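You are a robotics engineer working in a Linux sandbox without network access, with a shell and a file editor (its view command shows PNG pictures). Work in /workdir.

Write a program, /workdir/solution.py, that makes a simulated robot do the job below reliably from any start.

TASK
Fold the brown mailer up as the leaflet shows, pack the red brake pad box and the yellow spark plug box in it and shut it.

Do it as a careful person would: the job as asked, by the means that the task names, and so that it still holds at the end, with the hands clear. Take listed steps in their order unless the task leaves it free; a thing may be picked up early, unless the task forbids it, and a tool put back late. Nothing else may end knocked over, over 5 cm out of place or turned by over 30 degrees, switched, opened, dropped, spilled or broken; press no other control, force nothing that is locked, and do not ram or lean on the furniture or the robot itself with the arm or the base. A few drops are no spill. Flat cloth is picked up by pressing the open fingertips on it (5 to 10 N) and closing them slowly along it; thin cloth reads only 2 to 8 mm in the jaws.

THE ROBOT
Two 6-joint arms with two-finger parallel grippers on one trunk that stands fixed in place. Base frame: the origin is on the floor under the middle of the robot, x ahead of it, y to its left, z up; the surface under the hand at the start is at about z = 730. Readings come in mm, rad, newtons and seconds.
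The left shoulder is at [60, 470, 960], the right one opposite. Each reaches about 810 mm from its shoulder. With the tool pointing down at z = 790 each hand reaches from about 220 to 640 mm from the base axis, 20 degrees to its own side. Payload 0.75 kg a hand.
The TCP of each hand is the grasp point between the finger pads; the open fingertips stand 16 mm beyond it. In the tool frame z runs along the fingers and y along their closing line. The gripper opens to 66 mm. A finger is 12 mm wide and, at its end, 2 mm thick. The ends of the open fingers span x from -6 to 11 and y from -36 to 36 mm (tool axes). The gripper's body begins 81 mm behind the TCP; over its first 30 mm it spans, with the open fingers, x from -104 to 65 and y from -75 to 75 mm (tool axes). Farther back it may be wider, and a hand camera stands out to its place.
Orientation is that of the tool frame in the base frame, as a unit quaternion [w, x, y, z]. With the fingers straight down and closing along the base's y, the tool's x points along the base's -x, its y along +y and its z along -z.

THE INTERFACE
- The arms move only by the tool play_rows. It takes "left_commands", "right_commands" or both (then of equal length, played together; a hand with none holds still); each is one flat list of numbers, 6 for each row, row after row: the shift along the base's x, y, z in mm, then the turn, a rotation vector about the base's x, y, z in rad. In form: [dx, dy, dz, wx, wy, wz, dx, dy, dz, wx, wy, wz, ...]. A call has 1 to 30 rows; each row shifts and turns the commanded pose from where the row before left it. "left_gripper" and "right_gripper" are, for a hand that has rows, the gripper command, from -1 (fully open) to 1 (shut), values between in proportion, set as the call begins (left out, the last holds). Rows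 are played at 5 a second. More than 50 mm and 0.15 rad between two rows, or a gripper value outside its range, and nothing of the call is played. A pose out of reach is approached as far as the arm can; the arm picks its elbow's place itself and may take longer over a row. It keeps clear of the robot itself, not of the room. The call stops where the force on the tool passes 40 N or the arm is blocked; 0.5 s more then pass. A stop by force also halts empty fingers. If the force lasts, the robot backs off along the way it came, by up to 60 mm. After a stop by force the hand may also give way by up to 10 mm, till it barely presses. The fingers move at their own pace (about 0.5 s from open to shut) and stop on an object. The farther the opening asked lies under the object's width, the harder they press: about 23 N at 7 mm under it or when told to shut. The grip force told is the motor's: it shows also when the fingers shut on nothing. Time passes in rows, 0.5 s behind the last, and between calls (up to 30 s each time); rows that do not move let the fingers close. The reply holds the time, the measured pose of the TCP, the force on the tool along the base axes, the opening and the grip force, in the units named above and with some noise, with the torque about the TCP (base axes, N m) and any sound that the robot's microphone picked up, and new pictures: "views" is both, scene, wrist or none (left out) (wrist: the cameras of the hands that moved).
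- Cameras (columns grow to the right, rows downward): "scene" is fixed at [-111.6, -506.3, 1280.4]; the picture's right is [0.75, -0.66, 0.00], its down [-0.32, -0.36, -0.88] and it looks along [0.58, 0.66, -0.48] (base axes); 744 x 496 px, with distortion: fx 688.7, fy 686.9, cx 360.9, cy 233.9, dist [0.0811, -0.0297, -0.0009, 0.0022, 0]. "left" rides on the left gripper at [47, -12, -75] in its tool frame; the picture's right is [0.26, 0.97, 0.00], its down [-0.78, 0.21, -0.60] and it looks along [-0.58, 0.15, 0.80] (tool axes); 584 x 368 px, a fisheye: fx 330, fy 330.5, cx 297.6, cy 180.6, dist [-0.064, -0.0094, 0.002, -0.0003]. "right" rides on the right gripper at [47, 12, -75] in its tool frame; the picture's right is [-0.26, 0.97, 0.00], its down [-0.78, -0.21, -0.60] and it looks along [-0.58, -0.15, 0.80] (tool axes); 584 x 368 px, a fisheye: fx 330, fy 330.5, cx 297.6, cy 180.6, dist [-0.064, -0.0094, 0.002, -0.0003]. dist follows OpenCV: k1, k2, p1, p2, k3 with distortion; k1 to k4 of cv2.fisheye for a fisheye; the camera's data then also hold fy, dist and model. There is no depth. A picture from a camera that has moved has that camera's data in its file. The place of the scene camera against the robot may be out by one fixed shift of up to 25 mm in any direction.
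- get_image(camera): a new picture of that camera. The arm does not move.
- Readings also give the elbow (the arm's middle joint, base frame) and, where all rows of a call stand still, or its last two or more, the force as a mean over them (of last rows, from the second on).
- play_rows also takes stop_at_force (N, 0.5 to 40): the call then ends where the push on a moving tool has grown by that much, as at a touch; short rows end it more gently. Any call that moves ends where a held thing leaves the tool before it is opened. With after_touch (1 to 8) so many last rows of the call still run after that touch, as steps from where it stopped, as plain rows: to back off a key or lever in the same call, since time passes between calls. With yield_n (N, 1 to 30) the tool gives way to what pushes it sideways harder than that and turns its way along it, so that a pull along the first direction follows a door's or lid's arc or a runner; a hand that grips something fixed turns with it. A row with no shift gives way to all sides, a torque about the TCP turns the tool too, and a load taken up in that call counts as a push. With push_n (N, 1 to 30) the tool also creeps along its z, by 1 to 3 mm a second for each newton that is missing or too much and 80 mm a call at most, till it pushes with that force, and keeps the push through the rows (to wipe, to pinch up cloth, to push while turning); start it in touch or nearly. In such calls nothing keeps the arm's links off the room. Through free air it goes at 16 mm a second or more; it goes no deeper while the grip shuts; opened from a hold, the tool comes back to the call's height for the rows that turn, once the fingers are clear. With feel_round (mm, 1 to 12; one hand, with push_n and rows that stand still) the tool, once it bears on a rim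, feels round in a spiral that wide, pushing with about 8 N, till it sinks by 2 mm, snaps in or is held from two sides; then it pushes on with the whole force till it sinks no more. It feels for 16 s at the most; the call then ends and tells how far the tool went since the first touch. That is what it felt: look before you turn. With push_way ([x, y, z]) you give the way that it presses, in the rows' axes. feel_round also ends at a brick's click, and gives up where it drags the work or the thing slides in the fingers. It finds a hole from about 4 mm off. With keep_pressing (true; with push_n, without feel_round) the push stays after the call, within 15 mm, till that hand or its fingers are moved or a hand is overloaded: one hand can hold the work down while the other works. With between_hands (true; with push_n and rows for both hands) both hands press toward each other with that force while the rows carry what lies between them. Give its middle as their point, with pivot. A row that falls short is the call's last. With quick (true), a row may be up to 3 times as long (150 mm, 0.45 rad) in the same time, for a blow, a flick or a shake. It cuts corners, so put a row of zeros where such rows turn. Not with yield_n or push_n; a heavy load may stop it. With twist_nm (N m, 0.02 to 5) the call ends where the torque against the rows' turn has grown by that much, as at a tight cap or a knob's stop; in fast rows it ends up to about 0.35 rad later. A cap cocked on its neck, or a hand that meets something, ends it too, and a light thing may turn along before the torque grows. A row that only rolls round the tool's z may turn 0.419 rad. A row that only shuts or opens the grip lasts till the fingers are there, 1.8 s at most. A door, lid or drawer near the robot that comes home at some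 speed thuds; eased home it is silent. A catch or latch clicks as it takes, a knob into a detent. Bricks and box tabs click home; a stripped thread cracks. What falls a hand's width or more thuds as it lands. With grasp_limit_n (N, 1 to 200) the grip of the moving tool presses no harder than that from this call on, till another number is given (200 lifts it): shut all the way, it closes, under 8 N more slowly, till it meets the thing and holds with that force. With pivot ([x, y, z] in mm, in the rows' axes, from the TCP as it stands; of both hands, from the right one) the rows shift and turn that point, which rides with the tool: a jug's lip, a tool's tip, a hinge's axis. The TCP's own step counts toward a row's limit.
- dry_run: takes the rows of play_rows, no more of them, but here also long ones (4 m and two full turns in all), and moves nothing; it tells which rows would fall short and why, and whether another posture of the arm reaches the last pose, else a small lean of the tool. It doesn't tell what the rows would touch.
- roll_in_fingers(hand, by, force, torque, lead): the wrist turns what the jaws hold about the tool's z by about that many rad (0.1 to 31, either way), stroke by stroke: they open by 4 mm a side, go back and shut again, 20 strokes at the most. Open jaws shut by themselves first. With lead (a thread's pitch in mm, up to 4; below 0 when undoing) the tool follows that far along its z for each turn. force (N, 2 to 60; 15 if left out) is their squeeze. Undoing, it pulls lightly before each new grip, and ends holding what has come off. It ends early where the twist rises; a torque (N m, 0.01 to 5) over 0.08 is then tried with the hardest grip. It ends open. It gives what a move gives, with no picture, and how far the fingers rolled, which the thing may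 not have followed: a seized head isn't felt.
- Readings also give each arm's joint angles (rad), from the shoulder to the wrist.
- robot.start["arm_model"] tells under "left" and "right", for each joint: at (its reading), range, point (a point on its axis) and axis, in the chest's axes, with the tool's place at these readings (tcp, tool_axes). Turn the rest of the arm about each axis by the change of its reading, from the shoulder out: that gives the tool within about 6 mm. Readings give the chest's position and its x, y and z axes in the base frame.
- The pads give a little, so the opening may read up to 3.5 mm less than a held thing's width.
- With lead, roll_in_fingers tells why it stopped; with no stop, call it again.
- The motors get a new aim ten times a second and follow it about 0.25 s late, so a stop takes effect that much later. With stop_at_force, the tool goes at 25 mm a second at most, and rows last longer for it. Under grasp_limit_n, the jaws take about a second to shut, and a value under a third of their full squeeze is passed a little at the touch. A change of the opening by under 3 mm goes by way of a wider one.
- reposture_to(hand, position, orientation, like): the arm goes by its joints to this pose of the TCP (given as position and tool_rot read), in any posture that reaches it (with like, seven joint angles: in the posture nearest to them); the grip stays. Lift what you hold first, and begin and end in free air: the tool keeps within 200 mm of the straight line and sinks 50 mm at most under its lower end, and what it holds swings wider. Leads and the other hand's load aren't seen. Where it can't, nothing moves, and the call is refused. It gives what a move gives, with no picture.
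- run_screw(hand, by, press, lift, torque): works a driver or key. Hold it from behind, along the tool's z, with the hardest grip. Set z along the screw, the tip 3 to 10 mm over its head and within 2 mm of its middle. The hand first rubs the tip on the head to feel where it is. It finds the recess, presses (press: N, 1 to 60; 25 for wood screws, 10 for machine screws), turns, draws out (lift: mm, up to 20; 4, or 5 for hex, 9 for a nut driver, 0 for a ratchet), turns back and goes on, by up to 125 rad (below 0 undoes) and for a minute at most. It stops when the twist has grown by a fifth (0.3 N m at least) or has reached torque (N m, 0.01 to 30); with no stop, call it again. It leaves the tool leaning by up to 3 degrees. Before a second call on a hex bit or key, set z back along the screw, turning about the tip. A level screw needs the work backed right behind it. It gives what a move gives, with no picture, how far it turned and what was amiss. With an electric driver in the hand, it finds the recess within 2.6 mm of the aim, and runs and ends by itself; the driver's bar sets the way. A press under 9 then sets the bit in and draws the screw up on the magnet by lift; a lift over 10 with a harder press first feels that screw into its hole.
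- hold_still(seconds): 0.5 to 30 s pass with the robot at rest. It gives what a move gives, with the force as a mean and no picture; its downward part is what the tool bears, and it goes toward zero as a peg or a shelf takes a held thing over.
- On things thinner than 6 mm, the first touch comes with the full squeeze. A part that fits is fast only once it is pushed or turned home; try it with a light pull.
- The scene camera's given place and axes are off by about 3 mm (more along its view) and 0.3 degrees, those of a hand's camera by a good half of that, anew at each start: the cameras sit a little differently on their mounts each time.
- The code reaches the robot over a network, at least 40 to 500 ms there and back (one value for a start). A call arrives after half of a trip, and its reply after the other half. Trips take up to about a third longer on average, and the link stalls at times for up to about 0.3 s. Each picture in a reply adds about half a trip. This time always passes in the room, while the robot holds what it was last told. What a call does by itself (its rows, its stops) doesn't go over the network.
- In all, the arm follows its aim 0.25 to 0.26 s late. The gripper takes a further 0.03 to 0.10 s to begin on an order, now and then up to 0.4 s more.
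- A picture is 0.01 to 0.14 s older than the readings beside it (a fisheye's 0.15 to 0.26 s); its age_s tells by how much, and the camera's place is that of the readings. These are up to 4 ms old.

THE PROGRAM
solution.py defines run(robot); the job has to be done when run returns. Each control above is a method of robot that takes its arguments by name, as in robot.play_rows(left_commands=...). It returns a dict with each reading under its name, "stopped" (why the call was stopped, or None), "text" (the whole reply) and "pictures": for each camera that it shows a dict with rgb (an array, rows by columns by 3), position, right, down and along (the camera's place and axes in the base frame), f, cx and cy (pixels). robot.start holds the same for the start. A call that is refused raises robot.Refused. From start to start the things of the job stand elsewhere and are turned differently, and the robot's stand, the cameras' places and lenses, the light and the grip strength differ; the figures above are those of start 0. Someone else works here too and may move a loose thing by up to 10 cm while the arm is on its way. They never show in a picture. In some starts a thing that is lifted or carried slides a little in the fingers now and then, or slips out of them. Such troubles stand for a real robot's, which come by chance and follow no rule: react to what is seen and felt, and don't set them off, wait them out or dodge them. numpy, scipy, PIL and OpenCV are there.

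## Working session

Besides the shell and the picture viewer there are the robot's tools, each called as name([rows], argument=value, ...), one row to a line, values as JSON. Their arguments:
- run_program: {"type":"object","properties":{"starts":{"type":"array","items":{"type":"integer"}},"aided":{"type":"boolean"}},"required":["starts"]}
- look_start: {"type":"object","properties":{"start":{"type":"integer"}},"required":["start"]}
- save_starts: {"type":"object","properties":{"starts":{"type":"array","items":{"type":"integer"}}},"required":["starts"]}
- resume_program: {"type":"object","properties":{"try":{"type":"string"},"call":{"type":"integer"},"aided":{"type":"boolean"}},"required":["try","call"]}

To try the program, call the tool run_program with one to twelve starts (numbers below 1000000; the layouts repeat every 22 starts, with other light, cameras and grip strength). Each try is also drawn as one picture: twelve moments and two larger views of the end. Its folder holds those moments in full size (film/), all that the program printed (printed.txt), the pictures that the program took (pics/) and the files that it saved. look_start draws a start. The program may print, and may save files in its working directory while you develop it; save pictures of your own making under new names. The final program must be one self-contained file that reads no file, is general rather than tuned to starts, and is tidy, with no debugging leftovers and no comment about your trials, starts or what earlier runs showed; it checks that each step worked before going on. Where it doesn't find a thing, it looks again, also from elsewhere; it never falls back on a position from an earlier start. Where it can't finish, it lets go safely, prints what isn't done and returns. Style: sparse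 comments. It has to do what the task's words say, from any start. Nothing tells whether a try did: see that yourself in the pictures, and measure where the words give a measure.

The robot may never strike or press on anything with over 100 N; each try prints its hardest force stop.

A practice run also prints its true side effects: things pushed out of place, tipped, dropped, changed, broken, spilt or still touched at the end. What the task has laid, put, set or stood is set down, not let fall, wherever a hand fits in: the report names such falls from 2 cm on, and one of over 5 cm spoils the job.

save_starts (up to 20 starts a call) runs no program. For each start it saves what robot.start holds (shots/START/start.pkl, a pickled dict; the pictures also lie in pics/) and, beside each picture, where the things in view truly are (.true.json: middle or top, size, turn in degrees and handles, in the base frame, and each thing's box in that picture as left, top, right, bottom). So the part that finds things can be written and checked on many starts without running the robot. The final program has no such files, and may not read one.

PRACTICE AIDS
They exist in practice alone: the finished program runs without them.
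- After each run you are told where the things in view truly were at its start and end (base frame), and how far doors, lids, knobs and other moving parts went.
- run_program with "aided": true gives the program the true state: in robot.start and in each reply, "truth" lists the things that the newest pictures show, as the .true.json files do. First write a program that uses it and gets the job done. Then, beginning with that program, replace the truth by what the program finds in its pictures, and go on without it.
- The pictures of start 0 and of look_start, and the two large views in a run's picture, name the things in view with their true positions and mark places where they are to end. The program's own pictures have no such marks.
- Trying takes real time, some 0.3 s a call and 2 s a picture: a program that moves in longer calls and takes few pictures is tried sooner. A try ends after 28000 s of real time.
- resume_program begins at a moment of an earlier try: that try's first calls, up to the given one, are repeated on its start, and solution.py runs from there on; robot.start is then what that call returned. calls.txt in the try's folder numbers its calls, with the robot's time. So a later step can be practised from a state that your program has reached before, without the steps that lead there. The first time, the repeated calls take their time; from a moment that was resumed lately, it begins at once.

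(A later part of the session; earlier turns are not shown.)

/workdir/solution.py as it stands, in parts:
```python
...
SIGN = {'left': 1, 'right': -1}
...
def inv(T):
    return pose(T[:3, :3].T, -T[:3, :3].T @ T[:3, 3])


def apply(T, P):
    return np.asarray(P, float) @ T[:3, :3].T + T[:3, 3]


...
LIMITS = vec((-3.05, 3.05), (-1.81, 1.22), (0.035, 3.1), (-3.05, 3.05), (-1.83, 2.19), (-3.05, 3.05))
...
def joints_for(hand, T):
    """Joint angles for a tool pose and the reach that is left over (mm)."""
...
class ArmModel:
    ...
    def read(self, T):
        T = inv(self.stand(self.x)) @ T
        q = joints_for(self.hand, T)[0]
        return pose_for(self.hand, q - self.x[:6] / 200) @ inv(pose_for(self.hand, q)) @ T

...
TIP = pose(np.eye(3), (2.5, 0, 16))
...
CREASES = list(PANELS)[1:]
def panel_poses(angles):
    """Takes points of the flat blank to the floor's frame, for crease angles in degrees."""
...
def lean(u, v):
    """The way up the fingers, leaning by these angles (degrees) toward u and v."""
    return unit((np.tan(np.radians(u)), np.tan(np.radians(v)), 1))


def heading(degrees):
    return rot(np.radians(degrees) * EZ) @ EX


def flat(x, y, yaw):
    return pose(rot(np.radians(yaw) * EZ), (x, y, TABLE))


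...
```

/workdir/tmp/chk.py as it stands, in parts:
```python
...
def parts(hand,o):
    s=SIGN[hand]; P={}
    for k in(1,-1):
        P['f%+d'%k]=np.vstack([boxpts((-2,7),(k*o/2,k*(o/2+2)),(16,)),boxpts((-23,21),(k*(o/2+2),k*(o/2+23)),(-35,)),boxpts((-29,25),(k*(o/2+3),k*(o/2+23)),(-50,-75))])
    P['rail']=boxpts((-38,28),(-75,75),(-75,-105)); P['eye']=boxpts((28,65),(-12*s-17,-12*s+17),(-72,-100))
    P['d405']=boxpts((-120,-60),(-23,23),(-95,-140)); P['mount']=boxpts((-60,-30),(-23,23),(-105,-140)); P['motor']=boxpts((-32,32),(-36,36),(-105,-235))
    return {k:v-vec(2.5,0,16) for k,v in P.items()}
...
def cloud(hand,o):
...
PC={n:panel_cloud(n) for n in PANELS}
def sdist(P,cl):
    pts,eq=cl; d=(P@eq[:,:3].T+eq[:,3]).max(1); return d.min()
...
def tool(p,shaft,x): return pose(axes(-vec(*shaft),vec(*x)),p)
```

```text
truly, at the end (base frame, mm): brown mailer right wall top middle [345.0, -49.0, 789.0], turned to 94.3 degrees (shut 90.0, open 0.0); brown mailer left wall top middle [392.0, 125.0, 789.0], turned to 92.7 degrees (shut 90.0, open 0.0); brown mailer right outer wall middle [345.0, -52.0, 761.0], turned to 89.5 degrees (shut 90.0, open 0.0); brown mailer right lid wing middle [349.0, -41.0, 766.0], turned to 91.8 degrees (shut 90.0, open 0.0); brown mailer right inner wall middle [346.0, -45.0, 761.0], turned to 85.0 degrees (shut 90.0, open 0.0); brown mailer left outer wall middle [393.0, 128.0, 761.0], turned to 89.5 degrees (shut 90.0, open 0.0); brown mailer left lid wing middle [391.0, 116.0, 766.0], turned to 91.7 degrees (shut 90.0, open 0.0); brown mailer left inner wall middle [391.0, 122.0, 761.0], turned to 86.6 degrees (shut 90.0, open 0.0); blue jet kit box middle [284.0, -192.0, 739.0], turned -91.0 degrees; brown mailer lid middle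 [370.0, 38.0, 787.0], turned to 91.9 degrees (shut 90.0, open 0.0); brown mailer front wall middle [319.0, 51.0, 760.0], turned to 89.8 degrees (shut 90.0, open 0.0); brown mailer tuck flap middle [322.0, 51.0, 759.0], turned to 87.6 degrees (shut 90.0, open 0.0); round orange lens middle [305.0, -300.0, 754.0], turned -90.0 degrees; brown mailer back wall middle [418.0, 25.0, 761.0], turned to 90.7 degrees (shut 90.0, open 0.0); round orange lens middle [405.0, -300.0, 754.0], turned -90.0 degrees; chrome reflector bowl middle [370.0, -385.0, 741.0], turned -90.0 degrees
truly, parts that move: brown mailer left outer wall turns from 90 (shut) to 0 (open) degrees: -0 at the start, -1.1 to 90.4 on the way, 89.5 at the end; brown mailer right inner wall turns from 90 (shut) to 0 (open) degrees: -0 at the start, -0 to 109.7 on the way, 85 at the end; brown mailer front wall turns from 90 (shut) to 0 (open) degrees: 0 at the start, 0 to 141.1 on the way, 89.8 at the end; brown mailer left front ear turns from 90 (shut) to 0 (open) degrees: -0 at the start, -15.2 to 153.2 on the way, 89.4 at the end; brown mailer right wall top turns from 90 (shut) to 0 (open) degrees: -0 at the start, -0 to 98.7 on the way, 94.3 at the end; brown mailer back wall turns from 90 (shut) to 0 (open) degrees: -0 at the start, -0 to 141.5 on the way, 90.7 at the end; brown mailer left wall top turns from 90 (shut) to 0 (open) degrees: -0 at the start, -0.5 to 98.4 on the way, 92.7 at the end; brown mailer left back ear turns from 90 (shut) to 0 (open) degrees: 0 at the start, -15.8 to 151 on the way, 89.4 at the end
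back wall: injected
lid crease: injected

start 153: the program ran to its end; ended at 912 s after 355 calls; force stops 0; side effects: none; picture: runs/062_start153/film.png
truly, at the start (base frame, mm): brown mailer middle [309.0, 44.0, 731.0], turned -83.0 degrees; red brake pad box middle [522.0, -159.0, 741.0], turned 66.0 degrees; brown mailer inside top [313.0, 45.0, 733.0], turned -83.0 degrees; yellow spark plug box middle [503.0, -260.0, 741.0], turned -50.0 degrees; round orange lens middle [405.0, -300.0, 754.0], turned -90.0 degrees; round orange lens middle [305.0, -300.0, 754.0], turned -90.0 degrees; blue jet kit box middle [343.0, -224.0, 739.0], turned -82.0 degrees; chrome reflector bowl middle [370.0, -385.0, 741.0], turned -90.0 degrees; large white bulb middle [280.0, -417.0, 757.0], turned -90.0 degrees; brown mailer right inner wall middle [333.0, -141.0, 731.0], turned to -0.0 degrees (shut 90.0, open 0.0); red reflector button middle [360.0, -457.0, 737.0], turned -90.0 degrees; small orange bulb middle [280.0, -465.0, 754.0], turned -90.0 degrees; brown mailer back wall middle [389.0, 54.0, 731.0], turned to -0.0 degrees (shut 90.0, open 0.0); black lamp housing middle [485.0, -435.0, 744.0], turned -90.0 degrees; brown mailer right wall top middle [329.0, -109.0, 731.0], turned to -0.0 degrees (shut 90.0, open 0.0); bulb rack middle [280.0, -465.0, 737.0], turned -90.0 degrees
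truly, at the end (base frame, mm): brown mailer middle [428.0, 20.0, 731.0], turned -119.0 degrees; red brake pad box middle [406.0, -14.0, 744.0], turned 60.0 degrees; brown mailer inside top [431.0, 18.0, 733.0], turned -119.0 degrees; yellow spark plug box middle [428.0, 54.0, 744.0], turned -29.0 degrees; brown mailer right lid wing middle [387.0, -50.0, 803.0], turned to 92.8 degrees (shut 90.0, open 0.0); brown mailer right wall top middle [385.0, -59.0, 789.0], turned to 93.9 degrees (shut 90.0, open 0.0); brown mailer left lid wing middle [465.0, 92.0, 803.0], turned to 92.6 degrees (shut 90.0, open 0.0); brown mailer tuck flap middle [382.0, 45.0, 840.0], turned to 60.6 degrees (shut 90.0, open 0.0); brown mailer right outer wall middle [383.0, -62.0, 761.0], turned to 89.5 degrees (shut 90.0, open 0.0); brown mailer right inner wall middle [386.0, -56.0, 761.0], turned to 85.3 degrees (shut 90.0, open 0.0); brown mailer left wall top middle [471.0, 99.0, 789.0], turned to 93.1 degrees (shut 90.0, open 0.0); brown mailer lid middle [437.0, 15.0, 820.0], turned to 51.1 degrees (shut 90.0, open 0.0); blue jet kit box middle [343.0, -224.0, 739.0], turned -82.0 degrees; brown mailer left outer wall middle [473.0, 102.0, 761.0], turned to 89.5 degrees (shut 90.0, open 0.0); brown mailer front wall middle [383.0, 45.0, 760.0], turned to 89.5 degrees (shut 90.0, open 0.0); round orange lens middle [405.0, -300.0, 754.0], turned -90.0 degrees
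truly, parts that move: brown mailer right inner wall turns from 90 (shut) to 0 (open) degrees: -0 at the start, -0.2 to 109.6 on the way, 85.3 at the end; brown mailer back wall turns from 90 (shut) to 0 (open) degrees: -0 at the start, -0 to 139.5 on the way, 91.3 at the end; brown mailer right wall top turns from 90 (shut) to 0 (open) degrees: -0 at the start, -0.2 to 98.8 on the way, 93.9 at the end; brown mailer right outer wall turns from 90 (shut) to 0 (open) degrees: -0 at the start, -0 to 90.4 on the way, 89.5 at the end; brown mailer right front ear turns from 90 (shut) to 0 (open) degrees: -0 at the start, -10.8 to 147.9 on the way, 89.4 at the end; brown mailer right back ear turns from 90 (shut) to 0 (open) degrees: 0 at the start, -1.2 to 132.5 on the way, 89.5 at the end; brown mailer front wall turns from 90 (shut) to 0 (open) degrees: 0 at the start, 0 to 139.8 on the way, 89.5 at the end; brown mailer left front ear turns from 90 (shut) to 0 (open) degrees: -0 at the start, -15.1 to 154 on the way, 89.4 at the end
shutting the lid: the tuck has not gone in
shutting the lid: the tuck has not gone in
shutting the lid: the tuck has not gone in
shutting the lid: the tuck has not gone in
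trouble shutting the lid not done 356
```

```bash
cd /workdir && cat lg.sh tmp/shut.py; grep -n "STEP 11" -A42 runs/062_start153/log.txt | cut -c1-170
```

```text
# lg.sh RUN FROM TO [width]
cd /workdir; awk -v a=$2 -v b=$3 '($1>=a && $1<=b && $1!="#") || ($1=="#" && on) {print; on=1; next} {on=0}' runs/$1/log.txt | sed 's/\.[0-9]*\([] ]\)/\1/g; s/\[ */[/g; s/ \]/]/g; s/ g0 / /; s/-0\b/0/g; s/  */ /g' | cut -c1-${4:-160}
import sys,re
for run in sys.argv[1:]:
    A={}; out=[]
    for l in open('/workdir/runs/%s/log.txt'%run):
        if l[0]=='#': continue
        w=l.split(); A.update(x.split('=') for x in w if '=' in x)
        if w[1]=='shut':
            d=re.search(r' d\[(.*?)\]',l).group(1).split(); z=float(re.search(r'\[(.*?)\]',l).group(1).split()[2])
            out.append('%s/%s z%d+%s'%(A.get('lid'),A.get('tuck'),z,d[2]))
        elif out and w[1]=='look': out.append('F'+A['F']); break
    print(run[-3:],' | '.join(out[2:]))
293:# STEP 11 lid crease
294-272 park l [-30.5 263.9 190. ] d[0 0 0] F[ 9 -3 1] o66 g0  
295-273 hold_side r [-45.5 -92.5 83.7] d[ 1 -2 1] F[-2 -9 2] o44 g0  
296-274 hold_side r [-21.6 -89.9 47. ] d[-1 1 1] F[-3 -9 3] o44 g0  
297-275 hold_side r [-21.2 -90.3 46.9] d[0 2 1] F[-3 -8 5] o9 g22  M359,51,731 -4 t0 ri=87
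298-276 bear r [-21.3 -90.5 46.3] d[12 10 18] F[ 4 4 18] o9 g23  M359,50,733 -4 t1 rt=94
299-277 crease_lid l [ 27. 134.5 169.5] d[-1 0 1] F[1 0 3] o24 g0  M359,50,732 -5 t1
300-278 crease_lid l [ 22.1 65.6 169.9] d[1 0 0] F[-6 4 4] o24 g0  
301-279 crease_lid l [ 20.3 65.4 167.4] d[-1 0 -2] F[ 7 -2 -2] o2 g22  M359,50,733 -5 t1 ri=86 tuck=74
302-280 crease_lid l [ 3.4 66.3 159.7] d[5 3 1] F[8 0 0] o2 g23  M359,50,732 -5 t0 lid=10
303-281 crease_lid l [-12.2 66.9 150.7] d[7 3 2] F[ 8 -1 0] o2 g23  lid=18 tuck=75
304-282 bear r [-21.5 -90.4 46.8] d[1 2 5] F[-1 -7 -1] o9 g23  M358,49,732 -5 t0
305-283 let_go r [-17.1 -86.3 50.3] d[1 5 8] F[-1 -5 0] o24 g0  M354,48,732 -5 t0 lid=17 tuck=77
306-284 let_go r [ -56.1 -127.7 127. ] d[-1 2 -2] F[ 2 10 -4] o24 g0  
307-285 crease_lid l [-19. 67.7 142.6] d[5 2 3] F[1 1 8] o2 g23  M354,48,731 -5 t0 lid=23 tuck=80
308-286 crease_lid l [-31.3 67.2 131.6] d[3 0 4] F[-2 1 8] o2 g23  lid=32
309-287 crease_lid l [-43.7 66.9 116.5] d[ 1 -1 3] F[2 1 5] o2 g23  M354,47,731 -5 t0 lid=42 tuck=77
310-288 crease_lid l [-53.1 67. 99.5] d[-1 -2 2] F[0 1 6] o2 g24  M355,46,731 -5 t0 lid=53
311-289 crease_lid l [-56.9 67.4 88.3] d[-1 -2 2] F[1 1 5] o2 g23  lid=59 tuck=75
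312-290 crease_lid l [-57.3 67.2 87.7] d[-1 -2 1] F[0 0 4] o2 g24 | r [ -58. -128. 128.1] d[-2 0 -1] F[ 0 5 -3] o24 g0  tuck=74
313-291 crease_lid l [-37.7 67.1 126.7] d[-1 -2 0] F[-1 0 0] o2 g23  M358,46,731 -5 t0 lid=36
314-292 crease_lid l [-39.1 68.2 129.5] d[-2 -1 0] F[ 6 -1 -9] o18 g0  lid=35
315-293 crease_lid l [-31.1 137.5 132. ] d[ 0 -1 0] F[ 6 -1 -8] o18 g0  
316-294 look r [ -31.3 -172.4 189.5] d[1 0 0] F[ 6 11 0] o66 g0  
317-295 look l [-27. 177.5 188.7] d[ 0 0 -1] F[ 9 -4 -1] o66 g0  
318-# track q0.94
319-# M [357.8  42.3  -5.5] err[-0.8 -0.6 -0.1] F=86/85 B=91/91 lid=35/35 rfe=82/89 rbe=82/90
320-# STEP 12 shutting the lid
321-296 park r [ -31.1 -265.8 190.2] d[1 0 0] F[5 7 1] o66 g0  
322-297 shut l [ 1.7 53.8 171.5] d[0 1 1] F[-8 5 0] o62 g0  
323-298 shut l [-14. 29.4 123.1] d[1 0 0] F[2 0 4] o62 g0  
324-299 shut l [-18.8 27.6 111.7] d[-3 -2 -1] F[ 9 -7 -2] o54 g1  M357,46,731 -4 t0 lid=43 tuck=85
325-300 shut l [-24.8 24.9 101.8] d[-3 -4 0] F[ 6 -7 -2] o44 g1  M362,46,731 -7 t0 lid=49 tuck=97
326-301 shut l [-30.9 23.2 94.8] d[-2 -4 0] F[ 2 -3 1] o39 g2  M369,46,731 -9 t0 lid=56 tuck=98
327-302 shut l [-33.6 22.7 89. ] d[-1 -4 2] F[0 0 7] o39 g1  lid=60
328-303 shut l [-33.5 23.2 86.8] d[ 4 -3 7] F[-4 8 11] o42 g5  F=86
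329-304 shut l [-38.5 23.5 77.8] d[ 2 -2 2] F[-4 5 3] o44 g2  M367,46,731 -8 t0 lid=68 tuck=85
330-305 shut l [-44.4 23.3 76. ] d[ 4 -2 8] F[-6 6 8] o50 g0  M366,47,731 -8 t0 lid=83 tuck=53
331-# trouble the tuck has not gone in
332-306 relax l [-43.2 21.6 78.1] d[ 1 -2 2] F[ 5 -3 -3] o50 g0 | r [ -24.8 -270.8 189.8] d[0 0 0] F[ 5 6 -1] o66 g0  lid=82 tuck=60
333-307 withdraw l [-44.5 21.1 78.7] d[ 1 -2 3] F[-1 1 1] o62 g0  M367,46,731 -8 t0 tuck=59
334-308 withdraw l [-27.9 38. 179.5] d[-1 -1 -2] F[ 2 -1 -6] o62 g0  M367,48,731 -8 t0 lid=47 tuck=61
335-309 look l [-48.1 170.8 189.1] d[ 1 1 -1] F[ 6 -4 -2] o66 g0  
```

```bash
cd /workdir && for s in 133 138 144 147 139 145 150; do echo == $s; grep "STEP 12" -B2 -A14 runs/062_start$s/log.txt | grep -v "shoot\|look \|park" | cut -c1-130; done
```

```text
== 133
# track q0.92
# M [344.9  39.6  -6. ] err[-1.2 -0.6 -0.3] F=86/85 B=91/91 lid=34/34
# STEP 12 shutting the lid
359 shut l [ 3.2 54.8 171.7] d[0 2 1] F[-9 5 0] o62 g0  
360 shut l [-12.6 28.4 126.1] d[ 2 -1 2] F[ 2 -1 3] o62 g0  
361 shut l [-18.9 29.6 111.1] d[-3 0 -1] F[ 7 -7 -1] o54 g0  M346,40,731 -6 t0 lid=44 tuck=81
362 shut l [-25.4 27.4 100.6] d[-2 -1 -1] F[ 7 -7 -2] o44 g0  M353,39,731 -9 t0 lid=51 tuck=93
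363 shut l [-30.3 25.7 94.7] d[-2 -2 0] F[ 5 -9 -2] o38 g1  M357,38,731 -10 t0 lid=56 tuck=96
364 shut l [-34. 25.3 88.8] d[-2 -2 2] F[-3 2 7] o38 g1  lid=60 tuck=95
365 shut l [-37. 25.5 81.5] d[ 1 -2 2] F[-3 5 4] o33 g7  M358,38,731 -10 t0 F=89 lid=67 tuck=92
366 shut l [-40.9 25.8 76.7] d[ 2 -1 1] F[-3 5 3] o44 g1  lid=70 tuck=76
367 shut l [-47.6 25. 74.3] d[ 3 -1 6] F[-7 6 8] o50 g0  M357,39,731 -10 t0 lid=84 tuck=56
368 shut l [-48. 25.8 71.4] d[ 2 -9 13] F[-5 2 17] o49 g0  lid=86 tuck=43
369 shut l [-48. 25.9 70.2] d[ 3 -9 12] F[-2 0 16] o50 g0  F=91
370 shut l [-48.9 26.6 82.2] d[2 1 0] F[ 1 -2 -5] o50 g0  lid=79 tuck=60
371 shut l [-48.1 28.4 125.3] d[ 1 2 -3] F[ 1 -1 -6] o50 g0  M356,39,731 -9 t0 lid=53
== 138
# track q0.93
# M [357.4  28.3  -9.9] err[-0.9  0.1  0.1] F=86/85 B=91/91 lid=35/35
# STEP 12 shutting the lid
347 shut l [ 5.5 56.8 173.9] d[4 4 3] F[-10 5 0] o66 g0  
348 shut l [-17.5 27.8 124. ] d[-1 -2 0] F[ 1 -1 4] o66 g0  lid=37
349 shut l [-17.6 28.8 109.6] d[-4 -1 -3] F[ 7 -7 -2] o54 g0  M356,29,731 -9 t0 lid=46 tuck=84
350 shut l [-25.7 26.6 101. ] d[-4 -3 -1] F[ 7 -7 -1] o44 g1  M364,27,731 -12 t0 lid=50 tuck=95
351 shut l [-32.4 24.1 93.4] d[-3 -4 -1] F[ 6 -8 -2] o38 g0  M370,26,731 -14 t0 lid=58
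352 shut l [-35.5 24. 89.1] d[-2 -4 2] F[-3 2 9] o38 g2  lid=60
353 shut l [-39. 24.6 81.2] d[-1 -3 2] F[-4 5 3] o41 g2  lid=66 tuck=87
354 shut l [-41.6 24.9 77.5] d[ 1 -2 2] F[-3 5 3] o44 g1  lid=69 tuck=76
355 shut l [-47.6 24.2 75.9] d[ 3 -2 8] F[-8 6 9] o50 g0  M369,27,731 -14 t0 lid=83 tuck=48
# trouble the tuck has not gone in
356 relax l [-47.3 24.2 77. ] d[0 0 1] F[ 3 -2 -2] o50 g0 | r [ -17.5 -270.7 190.5] d[ 0 -1 0] F[4 8 0] o66 g0  tuck=51
357 withdraw l [-49.5 23.1 79. ] d[ 1 -1 3] F[ 4 -3 -2] o62 g0  M372,26,731 -14 t0 lid=82 tuck=54
358 withdraw l [-33.3 39.4 177.8] d[-2 -1 -4] F[ 2 -1 -5] o62 g0  M371,27,731 -14 t0 lid=48 tuck=60
== 144
# track q0.93
# M [340.6  47.5  -9.9] err[-0.5  0.5 -0. ] F=85/85 B=91/91 lid=33/34
# STEP 12 shutting the lid
298 shut l [ 4.7 56.1 172. ] d[0 2 1] F[-10 4 -1] o63 g0  
299 shut l [-13.7 28.6 126.8] d[ 0 -2 2] F[1 0 3] o63 g0  
300 shut l [-16.4 29.4 110.8] d[-2 -1 -1] F[ 9 -7 -2] o54 g1  M338,51,731 -9 t0 lid=42 tuck=86
301 shut l [-21.9 26.9 100.6] d[-1 -3 -1] F[ 6 -7 -2] o44 g0  M344,50,731 -11 t0 lid=48 tuck=99
302 shut l [-27.7 25.9 94.8] d[ 0 -3 0] F[ 6 -7 -3] o37 g1  M350,49,731 -13 t0 lid=55 tuck=101
303 shut l [-31.6 25.9 87.8] d[ 0 -2 1] F[0 0 6] o38 g1  lid=60 tuck=99
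304 shut l [-34.7 26.1 81.8] d[ 3 -2 2] F[0 1 5] o40 g1  M351,48,731 -13 t0 F=91 lid=64 rt=94 tuck=94
305 shut l [-39.7 26.9 77.2] d[ 2 -1 2] F[-5 6 3] o43 g1  M350,48,731 -13 t0 lid=69 tuck=78
306 shut l [-46.2 26. 72.8] d[ 4 -1 5] F[-7 6 8] o50 g0  M350,49,731 -13 t0 lid=85 tuck=62
307 shut l [-46.1 26.8 70.1] d[ 3 -10 12] F[ 2 -2 18] o49 g0  lid=86 tuck=49
308 shut l [-46.3 26.8 69.8] d[ 3 -9 11] F[ 0 -2 16] o49 g0  tuck=43
309 shut l [-48.4 27.8 81.3] d[ 2 1 -1] F[ 2 -1 -5] o50 g1  lid=79 tuck=60
310 shut l [-49.3 28.8 125.7] d[ 0 2 -2] F[ 1 -1 -6] o50 g0  M349,50,731 -13 t0 lid=53
== 147
# track q0.93
# M [342.3  37.4 -13.7] err[-2.  -0.3 -0. ] F=87/85 B=90/89 lid=35/34
# STEP 12 shutting the lid
334 shut l [ 4. 53.1 172.4] d[0 0 1] F[-11 4 0] o63 g0  B=91
335 shut l [-14.2 30. 127. ] d[0 0 2] F[ 2 -1 3] o63 g0  
336 shut l [-15.7 28. 111.4] d[-1 -2 -2] F[10 -7 -2] o54 g1  M343,33,731 -13 t0 lid=42 lw=88 tuck=87
337 shut l [-22.4 25.7 102.4] d[-1 -3 0] F[ 2 -4 -2] o42 g2  M350,32,731 -16 t0 lid=48 tuck=100
338 shut l [-28.3 25.3 95.3] d[-1 -3 -1] F[ 4 -4 -2] o36 g1  M355,30,731 -18 t0 lid=56 tuck=103
339 shut l [-32. 25.1 87.1] d[ 0 -2 -1] F[-1 2 4] o39 g0  M356,30,731 -18 t0 lid=60 tuck=100
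340 shut l [-30.2 24.5 86.6] d[ 8 -3 6] F[1 1 7] o41 g8  M356,30,732 -18 t0 F=91 lid=59 tuck=102
341 shut l [-37.1 25.4 76.7] d[ 2 -2 0] F[-5 5 4] o46 g0  M354,31,731 -17 t0 lid=68 tuck=84
342 shut l [-42.9 25.8 73.9] d[ 3 -1 4] F[-8 7 6] o50 g0  M352,32,731 -16 t0 lid=84 lw=89 tuck=65
343 shut l [-42.9 26.5 71.1] d[ 4 -10 11] F[ 4 -6 17] o49 g0  lid=86 tuck=51
344 shut l [-43.1 26.6 70.5] d[ 4 -9 11] F[ 2 -4 15] o49 g0  tuck=44
345 shut l [-43.8 26.6 81. ] d[ 2 0 -3] F[ 1 -1 -5] o50 g0  M352,33,731 -16 t0 lid=79 tuck=60
346 shut l [-43.9 27.9 126. ] d[ 1 1 -4] F[ 0 -1 -6] o50 g0  M351,33,731 -16 t0 lid=54
== 139
# track q0.94
# M [364.6  30.8  -8.3] err[-0.2 -0.1 -0.1] F=86/85 B=91/91 lid=34/35
# STEP 12 shutting the lid
312 shut l [ 2.5 54.7 172.3] d[0 2 2] F[-10 6 -1] o63 g0  
313 shut l [-13.5 28.9 124.7] d[ 1 -1 1] F[2 0 3] o63 g0  
314 shut l [-17.8 27.5 110.2] d[-2 -2 -2] F[10 -9 -1] o54 g0  M365,32,731 -8 t0 lid=46 tuck=85
315 shut l [-26.8 24.9 99.9] d[-2 -4 -2] F[ 8 -7 -1] o44 g1  M374,31,731 -11 t0 lid=52 tuck=95
316 shut l [-29.7 25. 93.5] d[-1 -3 -1] F[ 6 -7 -3] o38 g0  M377,30,731 -12 t0 lid=56 tuck=102
317 shut l [-33.1 24.3 87.1] d[ 0 -3 1] F[1 0 4] o38 g1  M378,30,731 -12 t0 lid=61 tuck=101
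318 shut l [-37.1 24.8 79.4] d[ 0 -2 0] F[-5 6 3] o41 g1  M377,31,731 -12 t0 lid=67
319 shut l [-38.6 24.8 77.8] d[ 3 -2 2] F[-5 5 4] o43 g1  lid=68
320 shut l [-45. 24.8 71.3] d[ 4 -1 3] F[-7 6 3] o50 g0  M376,32,731 -11 t0 lid=87 tuck=92
321 shut l [-46.1 27.3 65.1] d[ 1 -8 8] F[-2 -1 11] o50 g0  M375,33,731 -11 t0 lid=91 tuck=88
322 shut l [-46.1 27.4 65.1] d[ 1 -8 8] F[ 0 -1 12] o50 g0  
323 shut l [-49.2 24.5 77.9] d[-1 0 -4] F[ 1 0 -6] o50 g0  
324 shut l [-49.7 24.6 123.9] d[-1 0 -4] F[ 0 -1 -7] o50 g0  
== 145
# track q0.94
# M [367.4  35.9  -8. ] err[-0.6  0.   0.1] F=86/85 B=91/90 lid=35/35 rfe=82/89
# STEP 12 shutting the lid
347 shut l [ 1.2 56.1 170.7] d[0 3 1] F[-10 4 -1] o62 g0  
348 shut l [-14. 27.9 124.4] d[ 1 -2 2] F[ 1 -2 4] o62 g0  
349 shut l [-18.3 28. 111.1] d[-2 -2 -1] F[ 9 -6 -2] o55 g0  M369,37,731 -8 t0 lid=44 lw=88 tuck=85
350 shut l [-24.7 26. 100.1] d[-1 -3 -2] F[ 8 -7 -2] o44 g1  M376,36,731 -10 t0 lid=51 tuck=98
351 shut l [-30. 24.9 93.6] d[-1 -3 -1] F[ 6 -7 0] o38 g1  M381,35,731 -12 t0 lid=57 tuck=100
352 shut l [-33.1 24.2 88.9] d[ 0 -4 2] F[-2 1 8] o39 g2  M382,35,731 -12 t0 lid=60
353 shut l [-30.9 24.7 87.3] d[ 7 -3 8] F[-2 5 10] o41 g12  F=91 lid=59 tuck=103
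354 shut l [-38.4 26.8 76.7] d[ 2 -1 1] F[-5 7 4] o43 g1  M380,36,731 -11 t0 lid=69 tuck=105
355 shut l [-44.3 26.3 70. ] d[4 0 2] F[-8 5 3] o50 g0  M378,37,731 -10 t0 F=89 lid=88 lw=89 tuck=91
356 shut l [-44.9 28. 65.2] d[ 1 -8 8] F[ 3 -4 11] o50 g0  lid=91 tuck=88
357 shut l [-45. 28.1 65.1] d[ 1 -8 8] F[-2 -1 11] o50 g0  
358 shut l [-49.2 26.9 77.5] d[-1 1 -4] F[ 1 -1 -6] o50 g0  
359 shut l [-48.9 26.5 123.6] d[-1 0 -4] F[ 0 -1 -6] o50 g0  
== 150
# track q0.94
# M [351.1  35.3 -11.6] err[-0.9 -0.2  0.3] F=85/85 B=91/91 lid=35/35
# STEP 12 shutting the lid
338 shut l [ -1.4 55.4 171.7] d[-2 3 2] F[-10 5 -1] o62 g0  
339 shut l [-14.3 27.5 124.6] d[ 2 -2 2] F[2 0 4] o62 g0  
340 shut l [-18.7 28.3 109.4] d[-2 -1 -3] F[ 9 -7 -2] o54 g0  M356,40,731 -11 t0 lid=45 tuck=85
341 shut l [-25.9 26.6 99.7] d[-2 -2 -2] F[ 8 -8 -3] o44 g0  M362,38,731 -14 t0 lid=51 tuck=96
342 shut l [-30.7 25.9 93.2] d[-1 -3 -2] F[ 3 -4 -3] o35 g1  M368,37,731 -15 t0 lid=58 tuck=102
343 shut l [-32.7 25.2 88.4] d[ 2 -3 2] F[-2 1 9] o38 g1  M368,36,731 -15 t0 lid=60 tuck=99
344 shut l [-35.6 25.8 80.8] d[ 3 -2 2] F[-2 4 4] o41 g1  M368,37,731 -14 t0 lid=65 tuck=101
345 shut l [-38.6 26.4 76.1] d[ 3 -1 1] F[-4 4 4] o43 g1  M367,38,731 -14 t0 lid=69
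346 shut l [-45.1 25.5 69.9] d[3 0 2] F[-8 6 4] o51 g0  M365,40,731 -13 t0 lid=88 tuck=91
347 shut l [-45.5 27.7 64.6] d[ 2 -7 7] F[-3 1 11] o50 g0  lid=91 tuck=88
348 shut l [-45.5 27.8 64.6] d[ 2 -6 7] F[-1 -1 13] o50 g0  
349 shut l [-48.7 26.6 77.7] d[ 0 1 -4] F[ 2 -1 -6] o50 g0  
350 shut l [-49.1 26.7 123.1] d[-1 1 -5] F[ 0 -1 -6] o50 g0  
```

```bash
cd /workdir && cat > tmp/stop.py <<'E'
import os; os.chdir('/workdir/tmp')
exec(open('/workdir/tmp/chk.py').read()); exec(open('/workdir/solution.py').read())
A0=dict.fromkeys(CREASES,90); A0.update(back=91,front=85)
PTS=np.vstack([apply(panel_poses({**A0,'lid':l,'tuck':80})[n],PC[n][::3]) for l in (28,40,55) for n in ('lid','right wing','tuck')]+[apply(panel_poses(A0)[n],PC[n][::2]) for n in('back','right outer')])
cl=cloud('right',0); out=[]
for v,z,a,b,h in product((-45,-25,-5),(35,),(25,35,45,55,62),(30,42,54,62),range(0,360,30)):
    T=tool((57,v,z),lean(a,-b),heading(h)); Q=apply(inv(T),PTS)
    body=min(sdist(Q,c) for k,c in cl.items() if k[0]!='f')-1.5
    far=Q[np.linalg.norm(Q,axis=1)>25]; fing=min(sdist(far,c) for k,c in cl.items() if k[0]=='f')-1.5
    if body<12 or fing<2: continue
    allp=np.vstack([v_ for v_ in parts('right',0).values()]); tab=apply(T,allp)[:,2].min()
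    lim=reach=leaf=1e3
    for M in (flat(335,25,-15),flat(385,55,3),flat(385,55,-15),flat(335,55,3)):
        q,sp=joints_for('right',M@T@inv(TIP)); lim=min(lim,57*np.minimum(q-LIMITS[:,0],LIMITS[:,1]-q).min(),57*q[4]-10); reach=min(reach,sp)
        W=apply(M@T,allp); leaf=min(leaf,(435+W[:,2]/4-W[:,0]).min())
    out.append((min(body,tab,lim*2,reach,leaf,fing*5),v,z,a,b,h,body,fing,tab,lim,reach,leaf))
for v in(-45,-25,-5):
    for o in sorted([o for o in out if o[1]==v])[::-1][:7]: print(' '.join('%d'%x for x in o))
E
python3 tmp/stop.py
```

```text
-2 -45 35 35 54 180 24 3 14 -1 22 14
-11 -45 35 45 62 210 36 2 5 -5 15 11
-11 -45 35 45 62 180 36 4 0 -5 15 5
-21 -45 35 25 30 180 12 3 32 -10 -5 25
-26 -45 35 35 42 300 22 2 31 -13 -5 55
-27 -45 35 35 42 0 31 2 32 -13 -2 64
-27 -45 35 35 42 210 27 2 33 -13 -7 19
-21 -25 35 45 62 180 20 4 0 -10 5 6
-26 -25 35 35 42 0 26 2 32 -13 -13 65
-26 -25 35 35 42 210 15 2 33 -13 -18 20
-27 -25 35 35 42 180 17 4 30 -13 -18 10
-27 -25 35 35 42 120 15 2 14 -13 -15 54
-32 -25 35 45 54 300 22 4 25 -16 -15 36
-32 -25 35 45 54 270 24 2 15 -16 -17 35
-26 -5 35 35 42 0 15 2 32 -13 -25 66
-32 -5 35 45 54 300 12 4 25 -16 -26 37
-32 -5 35 45 54 270 13 2 15 -16 -28 36
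-32 -5 35 45 54 240 14 2 13 -16 -28 24
-32 -5 35 45 54 0 17 3 12 -16 -23 44
-32 -5 35 45 54 210 12 3 14 -16 -28 9
-32 -5 35 45 54 30 17 2 15 -16 -23 38
```

```bash
cd /workdir && grep -n "FAULT" runs/062_start{134,148,133}/log.txt | head; grep "FAULT" -B3 -A36 runs/062_start134/log.txt | grep -v " shoot \| look [lr]" | sed 's/\.[0-9]*\([] ]\)/\1/g' | cut -c1-150
```

```text
runs/062_start134/log.txt:171:# FAULT ('roll_in', 'l')
runs/062_start148/log.txt:130:# FAULT ('roll_in', 'r')
runs/062_start133/log.txt:136:# FAULT ('roll_in', 'r')
165 roll_in l [ 1 78 28 ] d[3 2 3] F[-6 10 6] o31 g2  li=46 lt=98
166 roll_in l [ 0 81 19] d[3 2 2] F[-4 6 5] o24 g4  M373,37,731 -4 t0 F=86 li=62
167 roll_in l [-0 81 18 ] d[3 0 6] F[-4 4 14] o24 g8  M374,37,731 -4 t0 li=63 lt=97
# FAULT ('roll_in', 'l')
# trouble injected
168 relax l [-1 83 21] d[0 0 0] F[ 1 -2 0] o23 g1 | r [ 1 -90 38 ] d[0 0 0] F[2 3 1] o8 g33 stopped in row 3 (left hand): the held thing left the tool
169 relax l [-2 83 18] d[2 1 0] F[ 2 -1 4] o23 g2 | r [ 1 -90 37] d[ 2 -1 0] F[ 0 -2 2] o8 g33  M376,36,731 -5 t0
170 withdraw l [-3 81 16] d[ 0 -1 -1] F[ 2 -3 3] o35 g0  li=64 lt=91
171 withdraw l [-18 83 122] d[-3 3 -4] F[ 0 0 -6] o35 g0  M373,38,732 -4 t0 lfe=88 li=37 lt=57
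172 withdraw r [ 0 -90 37] d[-2 1 0] F[2 3 2] o27 g0  M373,38,731 -4 t0 rt=93
173 withdraw r [-12 -93 140] d[-2 -1 -6] F[ 1 1 -6] o27 g0  lbe=89 lo=52
# track q0.82
# track q0.82
# M [374  39  -4] err[-0  -0 -0 ] F=86/86 B=85/86 lo=51/52 lt=90/57 li=90/36
176 park l [-30 264 188] d[ 0 0 -1] F[ 9 -2 0] o66 g0  
177 hold_side r [ -8 -89 87] d[0 0 5] F[0 1 4] o44 g0  
178 hold_side r [ 0 -90 37] d[0 0 0] F[-5 -9 3] o44 g0  
179 hold_side r [ 1 -90 37] d[-1 1 0] F[ -5 -11 2] o8 g34  M372,39,732 -5 t0
180 bear r [ 1 -90 37] d[10 6 12] F[ 4 4 14] o8 g32  
181 roll_in l [ -9 119 50] d[0 0 0] F[ 3 -1 2] o56 g0 stopped in row 16 (left hand): the force on the tool passed its limit at 40 M383,32,731 -10 t0 l
# trouble stopped in row 16 (left hand): the force on the tool passed 
182 relax l [ -9 119 50] d[0 0 0] F[ 3 -1 -1] o56 g0 | r [ 1 -89 37 ] d[0 0 0] F[2 3 1] o9 g33  lbe=120 lfe=120
183 withdraw l [ -9 120 50] d[0 1 0] F[ 3 -1 -2] o66 g0  lbe=90 lfe=91 li=39 lo=60 lt=76
184 withdraw l [-29 144 149] d[-4 2 -4] F[ 0 1 -6] o66 g0  M382,33,732 -9 t0 li=37 lt=57
185 withdraw r [ 1 -90 37] d[0 0 0] F[0 1 0] o26 g0  M382,33,731 -9 t0
186 withdraw r [-15 -92 140] d[-2 -1 -5] F[ 1 2 -6] o26 g0  lfe=90
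# track q0.83
# track q0.82
# M [382  34  -9] err[-1 -0 -0] F=88/86 B=84/86 lo=51/52 lt=89/57 li=90/37
189 park l [-37 261 191] d[-1 -2 1] F[10 -4 -1] o66 g0  
190 hold_side r [ -8 -89 86] d[2 1 5] F[1 0 3] o44 g0  
191 hold_side r [ -1 -89 37] d[0 1 0] F[-2 -5 3] o44 g0  
192 hold_side r [ -1 -90 37 ] d[ 0 1 -1] F[-1 -3 2] o8 g33  M382,34,732 -9 t0 ri=87
193 bear r [ -1 -90 37 ] d[ 9 5 12] F[ 1 -2 14] o8 g33  M381,33,732 -9 t0
194 roll_in l [-11 137 71] d[0 0 0] F[-5 3 3] o56 g0  left :row 15 (row 15: joint 6 at its end (1 is at the shoulder); short by 4 mm and 0 rad) 
# trouble out of reach
```

```bash
cd /workdir && cat > tmp/stop.py <<'E'
import os,sys; os.chdir('/workdir/tmp')
exec(open('/workdir/tmp/chk.py').read()); exec(open('/workdir/solution.py').read())
H=sys.argv[1]; s=SIGN[H]
A0=dict.fromkeys(CREASES,90); A0.update(back=91,front=85)
PTS=np.vstack([apply(panel_poses({**A0,'lid':l,'tuck':80})[n],PC[n][::3]) for l in (28,40,55) for n in ('lid',H+' wing','tuck')]+[apply(panel_poses(A0)[n],PC[n][::2]) for n in('back',H+' outer')])
cl=cloud(H,0); out=[]
VS=(25,45,65)
for v,z,a,b,h in product(VS,(32,),(20,28,35,45,55),(30,42,54,60),range(0,360,30)):
    T=tool((57,s*v,z),lean(a,s*b),heading(h)); Q=apply(inv(T),PTS)
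    body=min(sdist(Q,c) for k,c in cl.items() if k[0]!='f')-1.5
    far=Q[np.linalg.norm(Q,axis=1)>25]; fing=min(sdist(far,c) for k,c in cl.items() if k[0]=='f')-1.5
    if body<12 or fing<0: continue
    allp=np.vstack([v_ for v_ in parts(H,0).values()]); tab=apply(T,allp)[:,2].min()
    lim=reach=leaf=1e3
    for M in (flat(335,25,-15),flat(370,50,3),flat(370,25,-15),flat(335,50,3),flat(370,25,3),flat(370,50,-15)):
        q,sp=joints_for(H,M@T@inv(TIP)); lim=min(lim,57*np.minimum(q-LIMITS[:,0],LIMITS[:,1]-q).min(),57*q[4]-10); reach=min(reach,sp)
        W=apply(M@T,allp); leaf=min(leaf,(435+W[:,2]/4-W[:,0]).min())
    out.append((min(body,tab,lim*2,reach,leaf),v,z,a,b,h,body,fing,tab,lim,reach,leaf))
print(H,'min v z a b h body fing tab lim reach leaf')
for v in VS:
    for o in sorted([o for o in out if o[1]==v])[::-1][:6]: print(' '.join('%d'%x for x in o))
E
python3 tmp/stop.py left > tmp/sl.txt & python3 tmp/stop.py right; wait; cat tmp/sl.txt
```

```text
right min v z a b h body fing tab lim reach leaf
4 25 32 35 60 210 16 0 7 2 40 39
3 25 32 35 60 180 12 1 3 2 40 33
0 25 32 35 54 210 15 0 17 0 26 37
-6 25 32 28 42 0 14 0 29 -3 21 103
-8 25 32 45 60 0 26 2 2 -4 18 66
-8 25 32 45 60 30 23 0 5 -4 18 61
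14 45 32 28 54 180 20 0 15 7 55 39
7 45 32 28 42 210 19 0 30 3 28 45
7 45 32 28 42 180 13 2 29 3 28 35
5 45 32 35 54 210 26 0 17 2 36 35
5 45 32 35 54 180 23 3 11 2 36 28
3 45 32 35 60 180 28 1 3 4 51 32
15 65 32 28 54 180 34 0 15 9 65 38
13 65 32 28 42 180 24 2 29 6 39 34
10 65 32 35 54 210 35 0 17 5 47 34
10 65 32 35 54 150 36 0 11 5 47 27
10 65 32 35 54 180 38 2 11 5 47 27
3 65 32 35 60 180 42 0 3 6 61 31
left min v z a b h body fing tab lim reach leaf
0 25 32 35 60 180 13 1 3 0 32 13
-3 25 32 35 54 150 15 0 17 -1 20 24
-9 25 32 28 42 0 14 0 29 -4 23 68
-14 25 32 28 30 0 16 1 29 -7 1 72
-16 25 32 45 60 0 26 2 2 -8 10 26
-16 25 32 45 60 330 23 0 5 -8 10 22
10 45 32 28 54 180 19 0 15 5 44 15
5 45 32 28 42 150 20 0 30 2 24 33
5 45 32 28 42 180 13 2 29 2 24 16
2 45 32 35 60 180 27 1 3 1 37 8
0 45 32 35 54 150 27 1 17 0 25 19
0 45 32 35 54 180 24 3 11 0 25 7
10 65 32 28 54 180 34 0 15 6 49 10
8 65 32 28 42 180 24 2 29 4 30 11
3 65 32 35 60 180 42 0 3 2 41 3
2 65 32 35 54 150 34 0 17 1 30 14
2 65 32 35 54 180 37 2 11 1 30 2
1 65 32 28 30 60 21 0 28 0 13 56
```

```bash
cd /workdir && grep "STEP 12" -A60 runs/062_start153/log.txt | tail -42 | head -30| grep -v " shoot \| look [lr]\|track" | sed 's/\.[0-9]*\([] ]\)/\1/g' | cut -c1-130;  grep "FAULT" -B4 -A30 runs/062_start148/log.txt | grep -v " shoot \| look [lr]" | sed 's/\.[0-9]*\([] ]\)/\1/g' | cut -c1-150
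```

```text
311 park r [ -25 -263 190] d[2 2 0] F[5 8 1] o66 g0  
312 shut l [-19 46 163] d[-2 0 2] F[-9 5 0] o66 g0  
313 shut l [-27 29 111] d[2 0 1] F[1 0 3] o66 g0  
314 shut l [-26 28 99] d[-2 -2 -2] F[ 9 -7 -3] o54 g0  M367,47,731 -8 t0 lid=56 tuck=78
315 shut l [-34 29 95] d[-1 -1 -2] F[ 7 -6 -2] o44 g1  M379,43,731 -12 t0 lid=59 tuck=81
316 shut l [-38 27 93] d[-1 -2 -2] F[ 7 -6 -4] o38 g0  M385,41,731 -14 t0 lid=61 tuck=82
317 shut l [-41 27 86] d[-1 -2 0] F[1 0 3] o38 g0  lid=65
318 shut l [-45 28 80] d[ 1 -1 1] F[-4 7 3] o40 g0  lid=69 tuck=75
319 shut l [-49 27 76] d[ 1 -1 1] F[-5 4 2] o43 g1  lid=72
320 shut l [-55 27 75] d[ 5 -1 8] F[-8 7 8] o49 g0  lid=84 tuck=49
# trouble the tuck has not gone in
321 relax l [-55 26 75] d[0 0 0] F[ 3 -2 -2] o50 g0 | r [ -19 -266 190] d[-1 -2 0] F[5 9 1] o66 g0  
322 withdraw l [-59 25 76] d[ 0 -1 1] F[-3 1 1] o61 g0  M388,40,731 -14 t0 F=88
323 withdraw l [-43 43 178] d[-1 0 -3] F[ 1 -1 -6] o62 g0  lid=50 tuck=61
# M [388  35 -15] err[-0 -1 -0] F=89/88 B=91/91 lid=51/50 tuck=62/61 rfe=82/89
326 park r [ 1 -266 191] d[0 1 1] F[5 9 1] o66 g0  
327 shut l [-23 43 161] d[-2 -2 3] F[-9 4 0] o66 g0  
328 shut l [-29 29 108 ] d[2 0 1] F[2 0 3] o66 g0  
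329 shut l [-28 28 95] d[-1 -2 -2] F[10 -6 -3] o55 g0  M389,39,731 -14 t0 lid=59 tuck=77
330 shut l [-36 28 91] d[-2 -1 -3] F[ 8 -6 -4] o44 g0  M400,35,731 -18 t0 lid=62 tuck=80
331 shut l [-40 27 89] d[-1 -1 -3] F[ 9 -5 -4] o38 g0  M406,32,731 -20 t0
332 shut l [-42 27 85 ] d[ 0 -1 -2] F[ 4 -2 0] o38 g0  M407,32,731 -20 t0 lid=66
333 shut l [-46 28 78] d[ 0 1 -2] F[-2 2 3] o40 g0  lid=70 tuck=75
334 shut l [-49 26 75] d[ 2 -1 -1] F[-7 6 4] o43 g0  lid=73
335 shut l [-55 26 75] d[5 0 7] F[-9 5 9] o50 g0  lid=84 tuck=52
# trouble the tuck has not gone in
336 relax l [-53 24 78] d[ 2 -1 4] F[-4 2 -2] o50 g0 | r [ 9 -264 190] d[0 0 0] F[5 9 0] o66 g0  lid=82 tuck=60
126 roll_in l [53 72 69 ] d[12 -6 26] F[-2 -2 25] o2 g33 | r [ -0 -81 21] d[2 1 5] F[-3 -7 3] o26 g0  M370,36,732 -5 t0 lid=-1 ri=57
127 roll_in r [ -0 -84 21] d[0 0 0] F[-3 -6 2] o25 g4 stopped in row 3 (right hand): the held thing left the tool; the commanded  M370,36,731 -5 t0 F=
128 roll_in l [53 72 69 ] d[12 -6 26] F[ 1 -1 24] o2 g34 | r [ -0 -83 15] d[2 1 4] F[ -4 -10 9] o24 g4  M370,36,731 -4 t0 ri=68 rt=93
129 roll_in r [ -0 -90 16] d[2 2 2] F[ 3 6 -4] o8 g20  M370,36,732 -4 t0 ri=110 ro=90 rt=70
# FAULT ('roll_in', 'r')
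# trouble injected
130 relax l [53 72 69] d[ 1 -1 0] F[ 3 0 -5] o2 g33 | r [ -1 -90 16] d[ 1 -1 0] F[ 4 8 -2] o8 g20  M371,35,732 -4 t0 B=88
131 withdraw l [54 72 70] d[ 2 -1 1] F[ 3 -2 -5] o26 g0  
132 withdraw l [ 52 138 131] d[-1 0 -4] F[ 9 -3 -6] o26 g0  
133 withdraw r [ -1 -82 17] d[ 1 -1 0] F[ 1 0 -2] o26 g0  M370,28,732 -4 t0 B=84 ri=87 ro=88 rt=73
134 withdraw r [ -8 -81 119] d[ 0 -2 -5] F[ 1 1 -6] o26 g1  M340,18,806 -2 t29 rfe=89 ri=85 rt=71
# track q0.79
# track q0.93
# M [339  22  -1] err[-1 -0   0 ] F=85/84 B=77/84 ro=52/52 rt=97/53 ri=-4/61
137 park r [ -33 -264 190 ] d[-1 1 0] F[5 7 1] o66 g0  
138 hold_back l [ 74 161 103] d[1 0 3] F[-2 0 2] o40 g0  B=78
139 hold_back l [62 70 66] d[-3 -1 -1] F[-7 4 4] o40 g0  
140 hold_back l [65 70 67] d[ 1 1 -1] F[-3 1 0] o2 g33  M340,24,732 -2 t1 B=77
141 bear l [52 70 67] d[12 -6 21] F[ 8 -3 7] o2 g33  M337,27,732 -3 t0 B=88
142 roll_in r [ -1 -137 73] d[ 0 0 -1] F[-4 -6 3] o56 g0  M336,28,732 -4 t0
143 roll_in r [ 0 -84 50] d[ 2 -1 1] F[-5 -9 2] o56 g0  rbe=87 ro=70
144 roll_in r [ 0 -82 49] d[ 2 -1 1] F[ -3 -10 3] o40 g0  M335,28,732 -4 t0 rbe=89 ro=82
145 roll_in r [ 1 -86 47] d[2 0 1] F[4 9 0] o29 g0  M335,29,732 -4 t0 rfe=89 ri=64 ro=84 rt=59
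146 roll_in r [ 1 -87 46] d[2 1 2] F[2 4 0] o25 g0  ri=71 ro=85 rt=63
147 roll_in r [ 1 -83 38] d[2 0 3] F[-4 -9 3] o28 g1  ri=74 ro=86 rt=66
148 roll_in r [ 1 -80 27] d[ 3 -1 3] F[ -4 -10 4] o31 g1  ri=76 ro=88 rt=71
149 roll_in r [ 0 -81 20] d[3 0 3] F[ -3 -10 5] o26 g1  M335,30,731 -4 t0 rbe=90 ri=82 ro=90 rt=75
150 roll_in r [ 0 -83 14] d[2 0 2] F[ 1 -1 3] o23 g1  M335,30,732 -4 t0 ri=86 ro=89 rt=78
151 roll_in r [ 0 -90 14] d[ 1 2 -1] F[ 5 12 -8] o8 g33  M334,30,732 -4 t0 ri=110 ro=90 rt=70
152 roll_in r [ 0 -90 14] d[ 1 1 -1] F[ 6 13 -8] o9 g9  
153 roll_in r [ -0 -90 10] d[15 16 27] F[ 2 3 12] o9 g10  heard:click M333,30,731 -4 t0 ri=99 rt=81
154 roll_in r [ -0 -90 14] d[4 0 4] F[ -1 1 -10] o9 g9  M335,29,734 -3 t2 lid=-0
155 roll_in r [ 3 -84 24 ] d[ 8 7 13] F[ 0 1 -6] o26 g0  M335,30,734 -3 t2 ri=98
```

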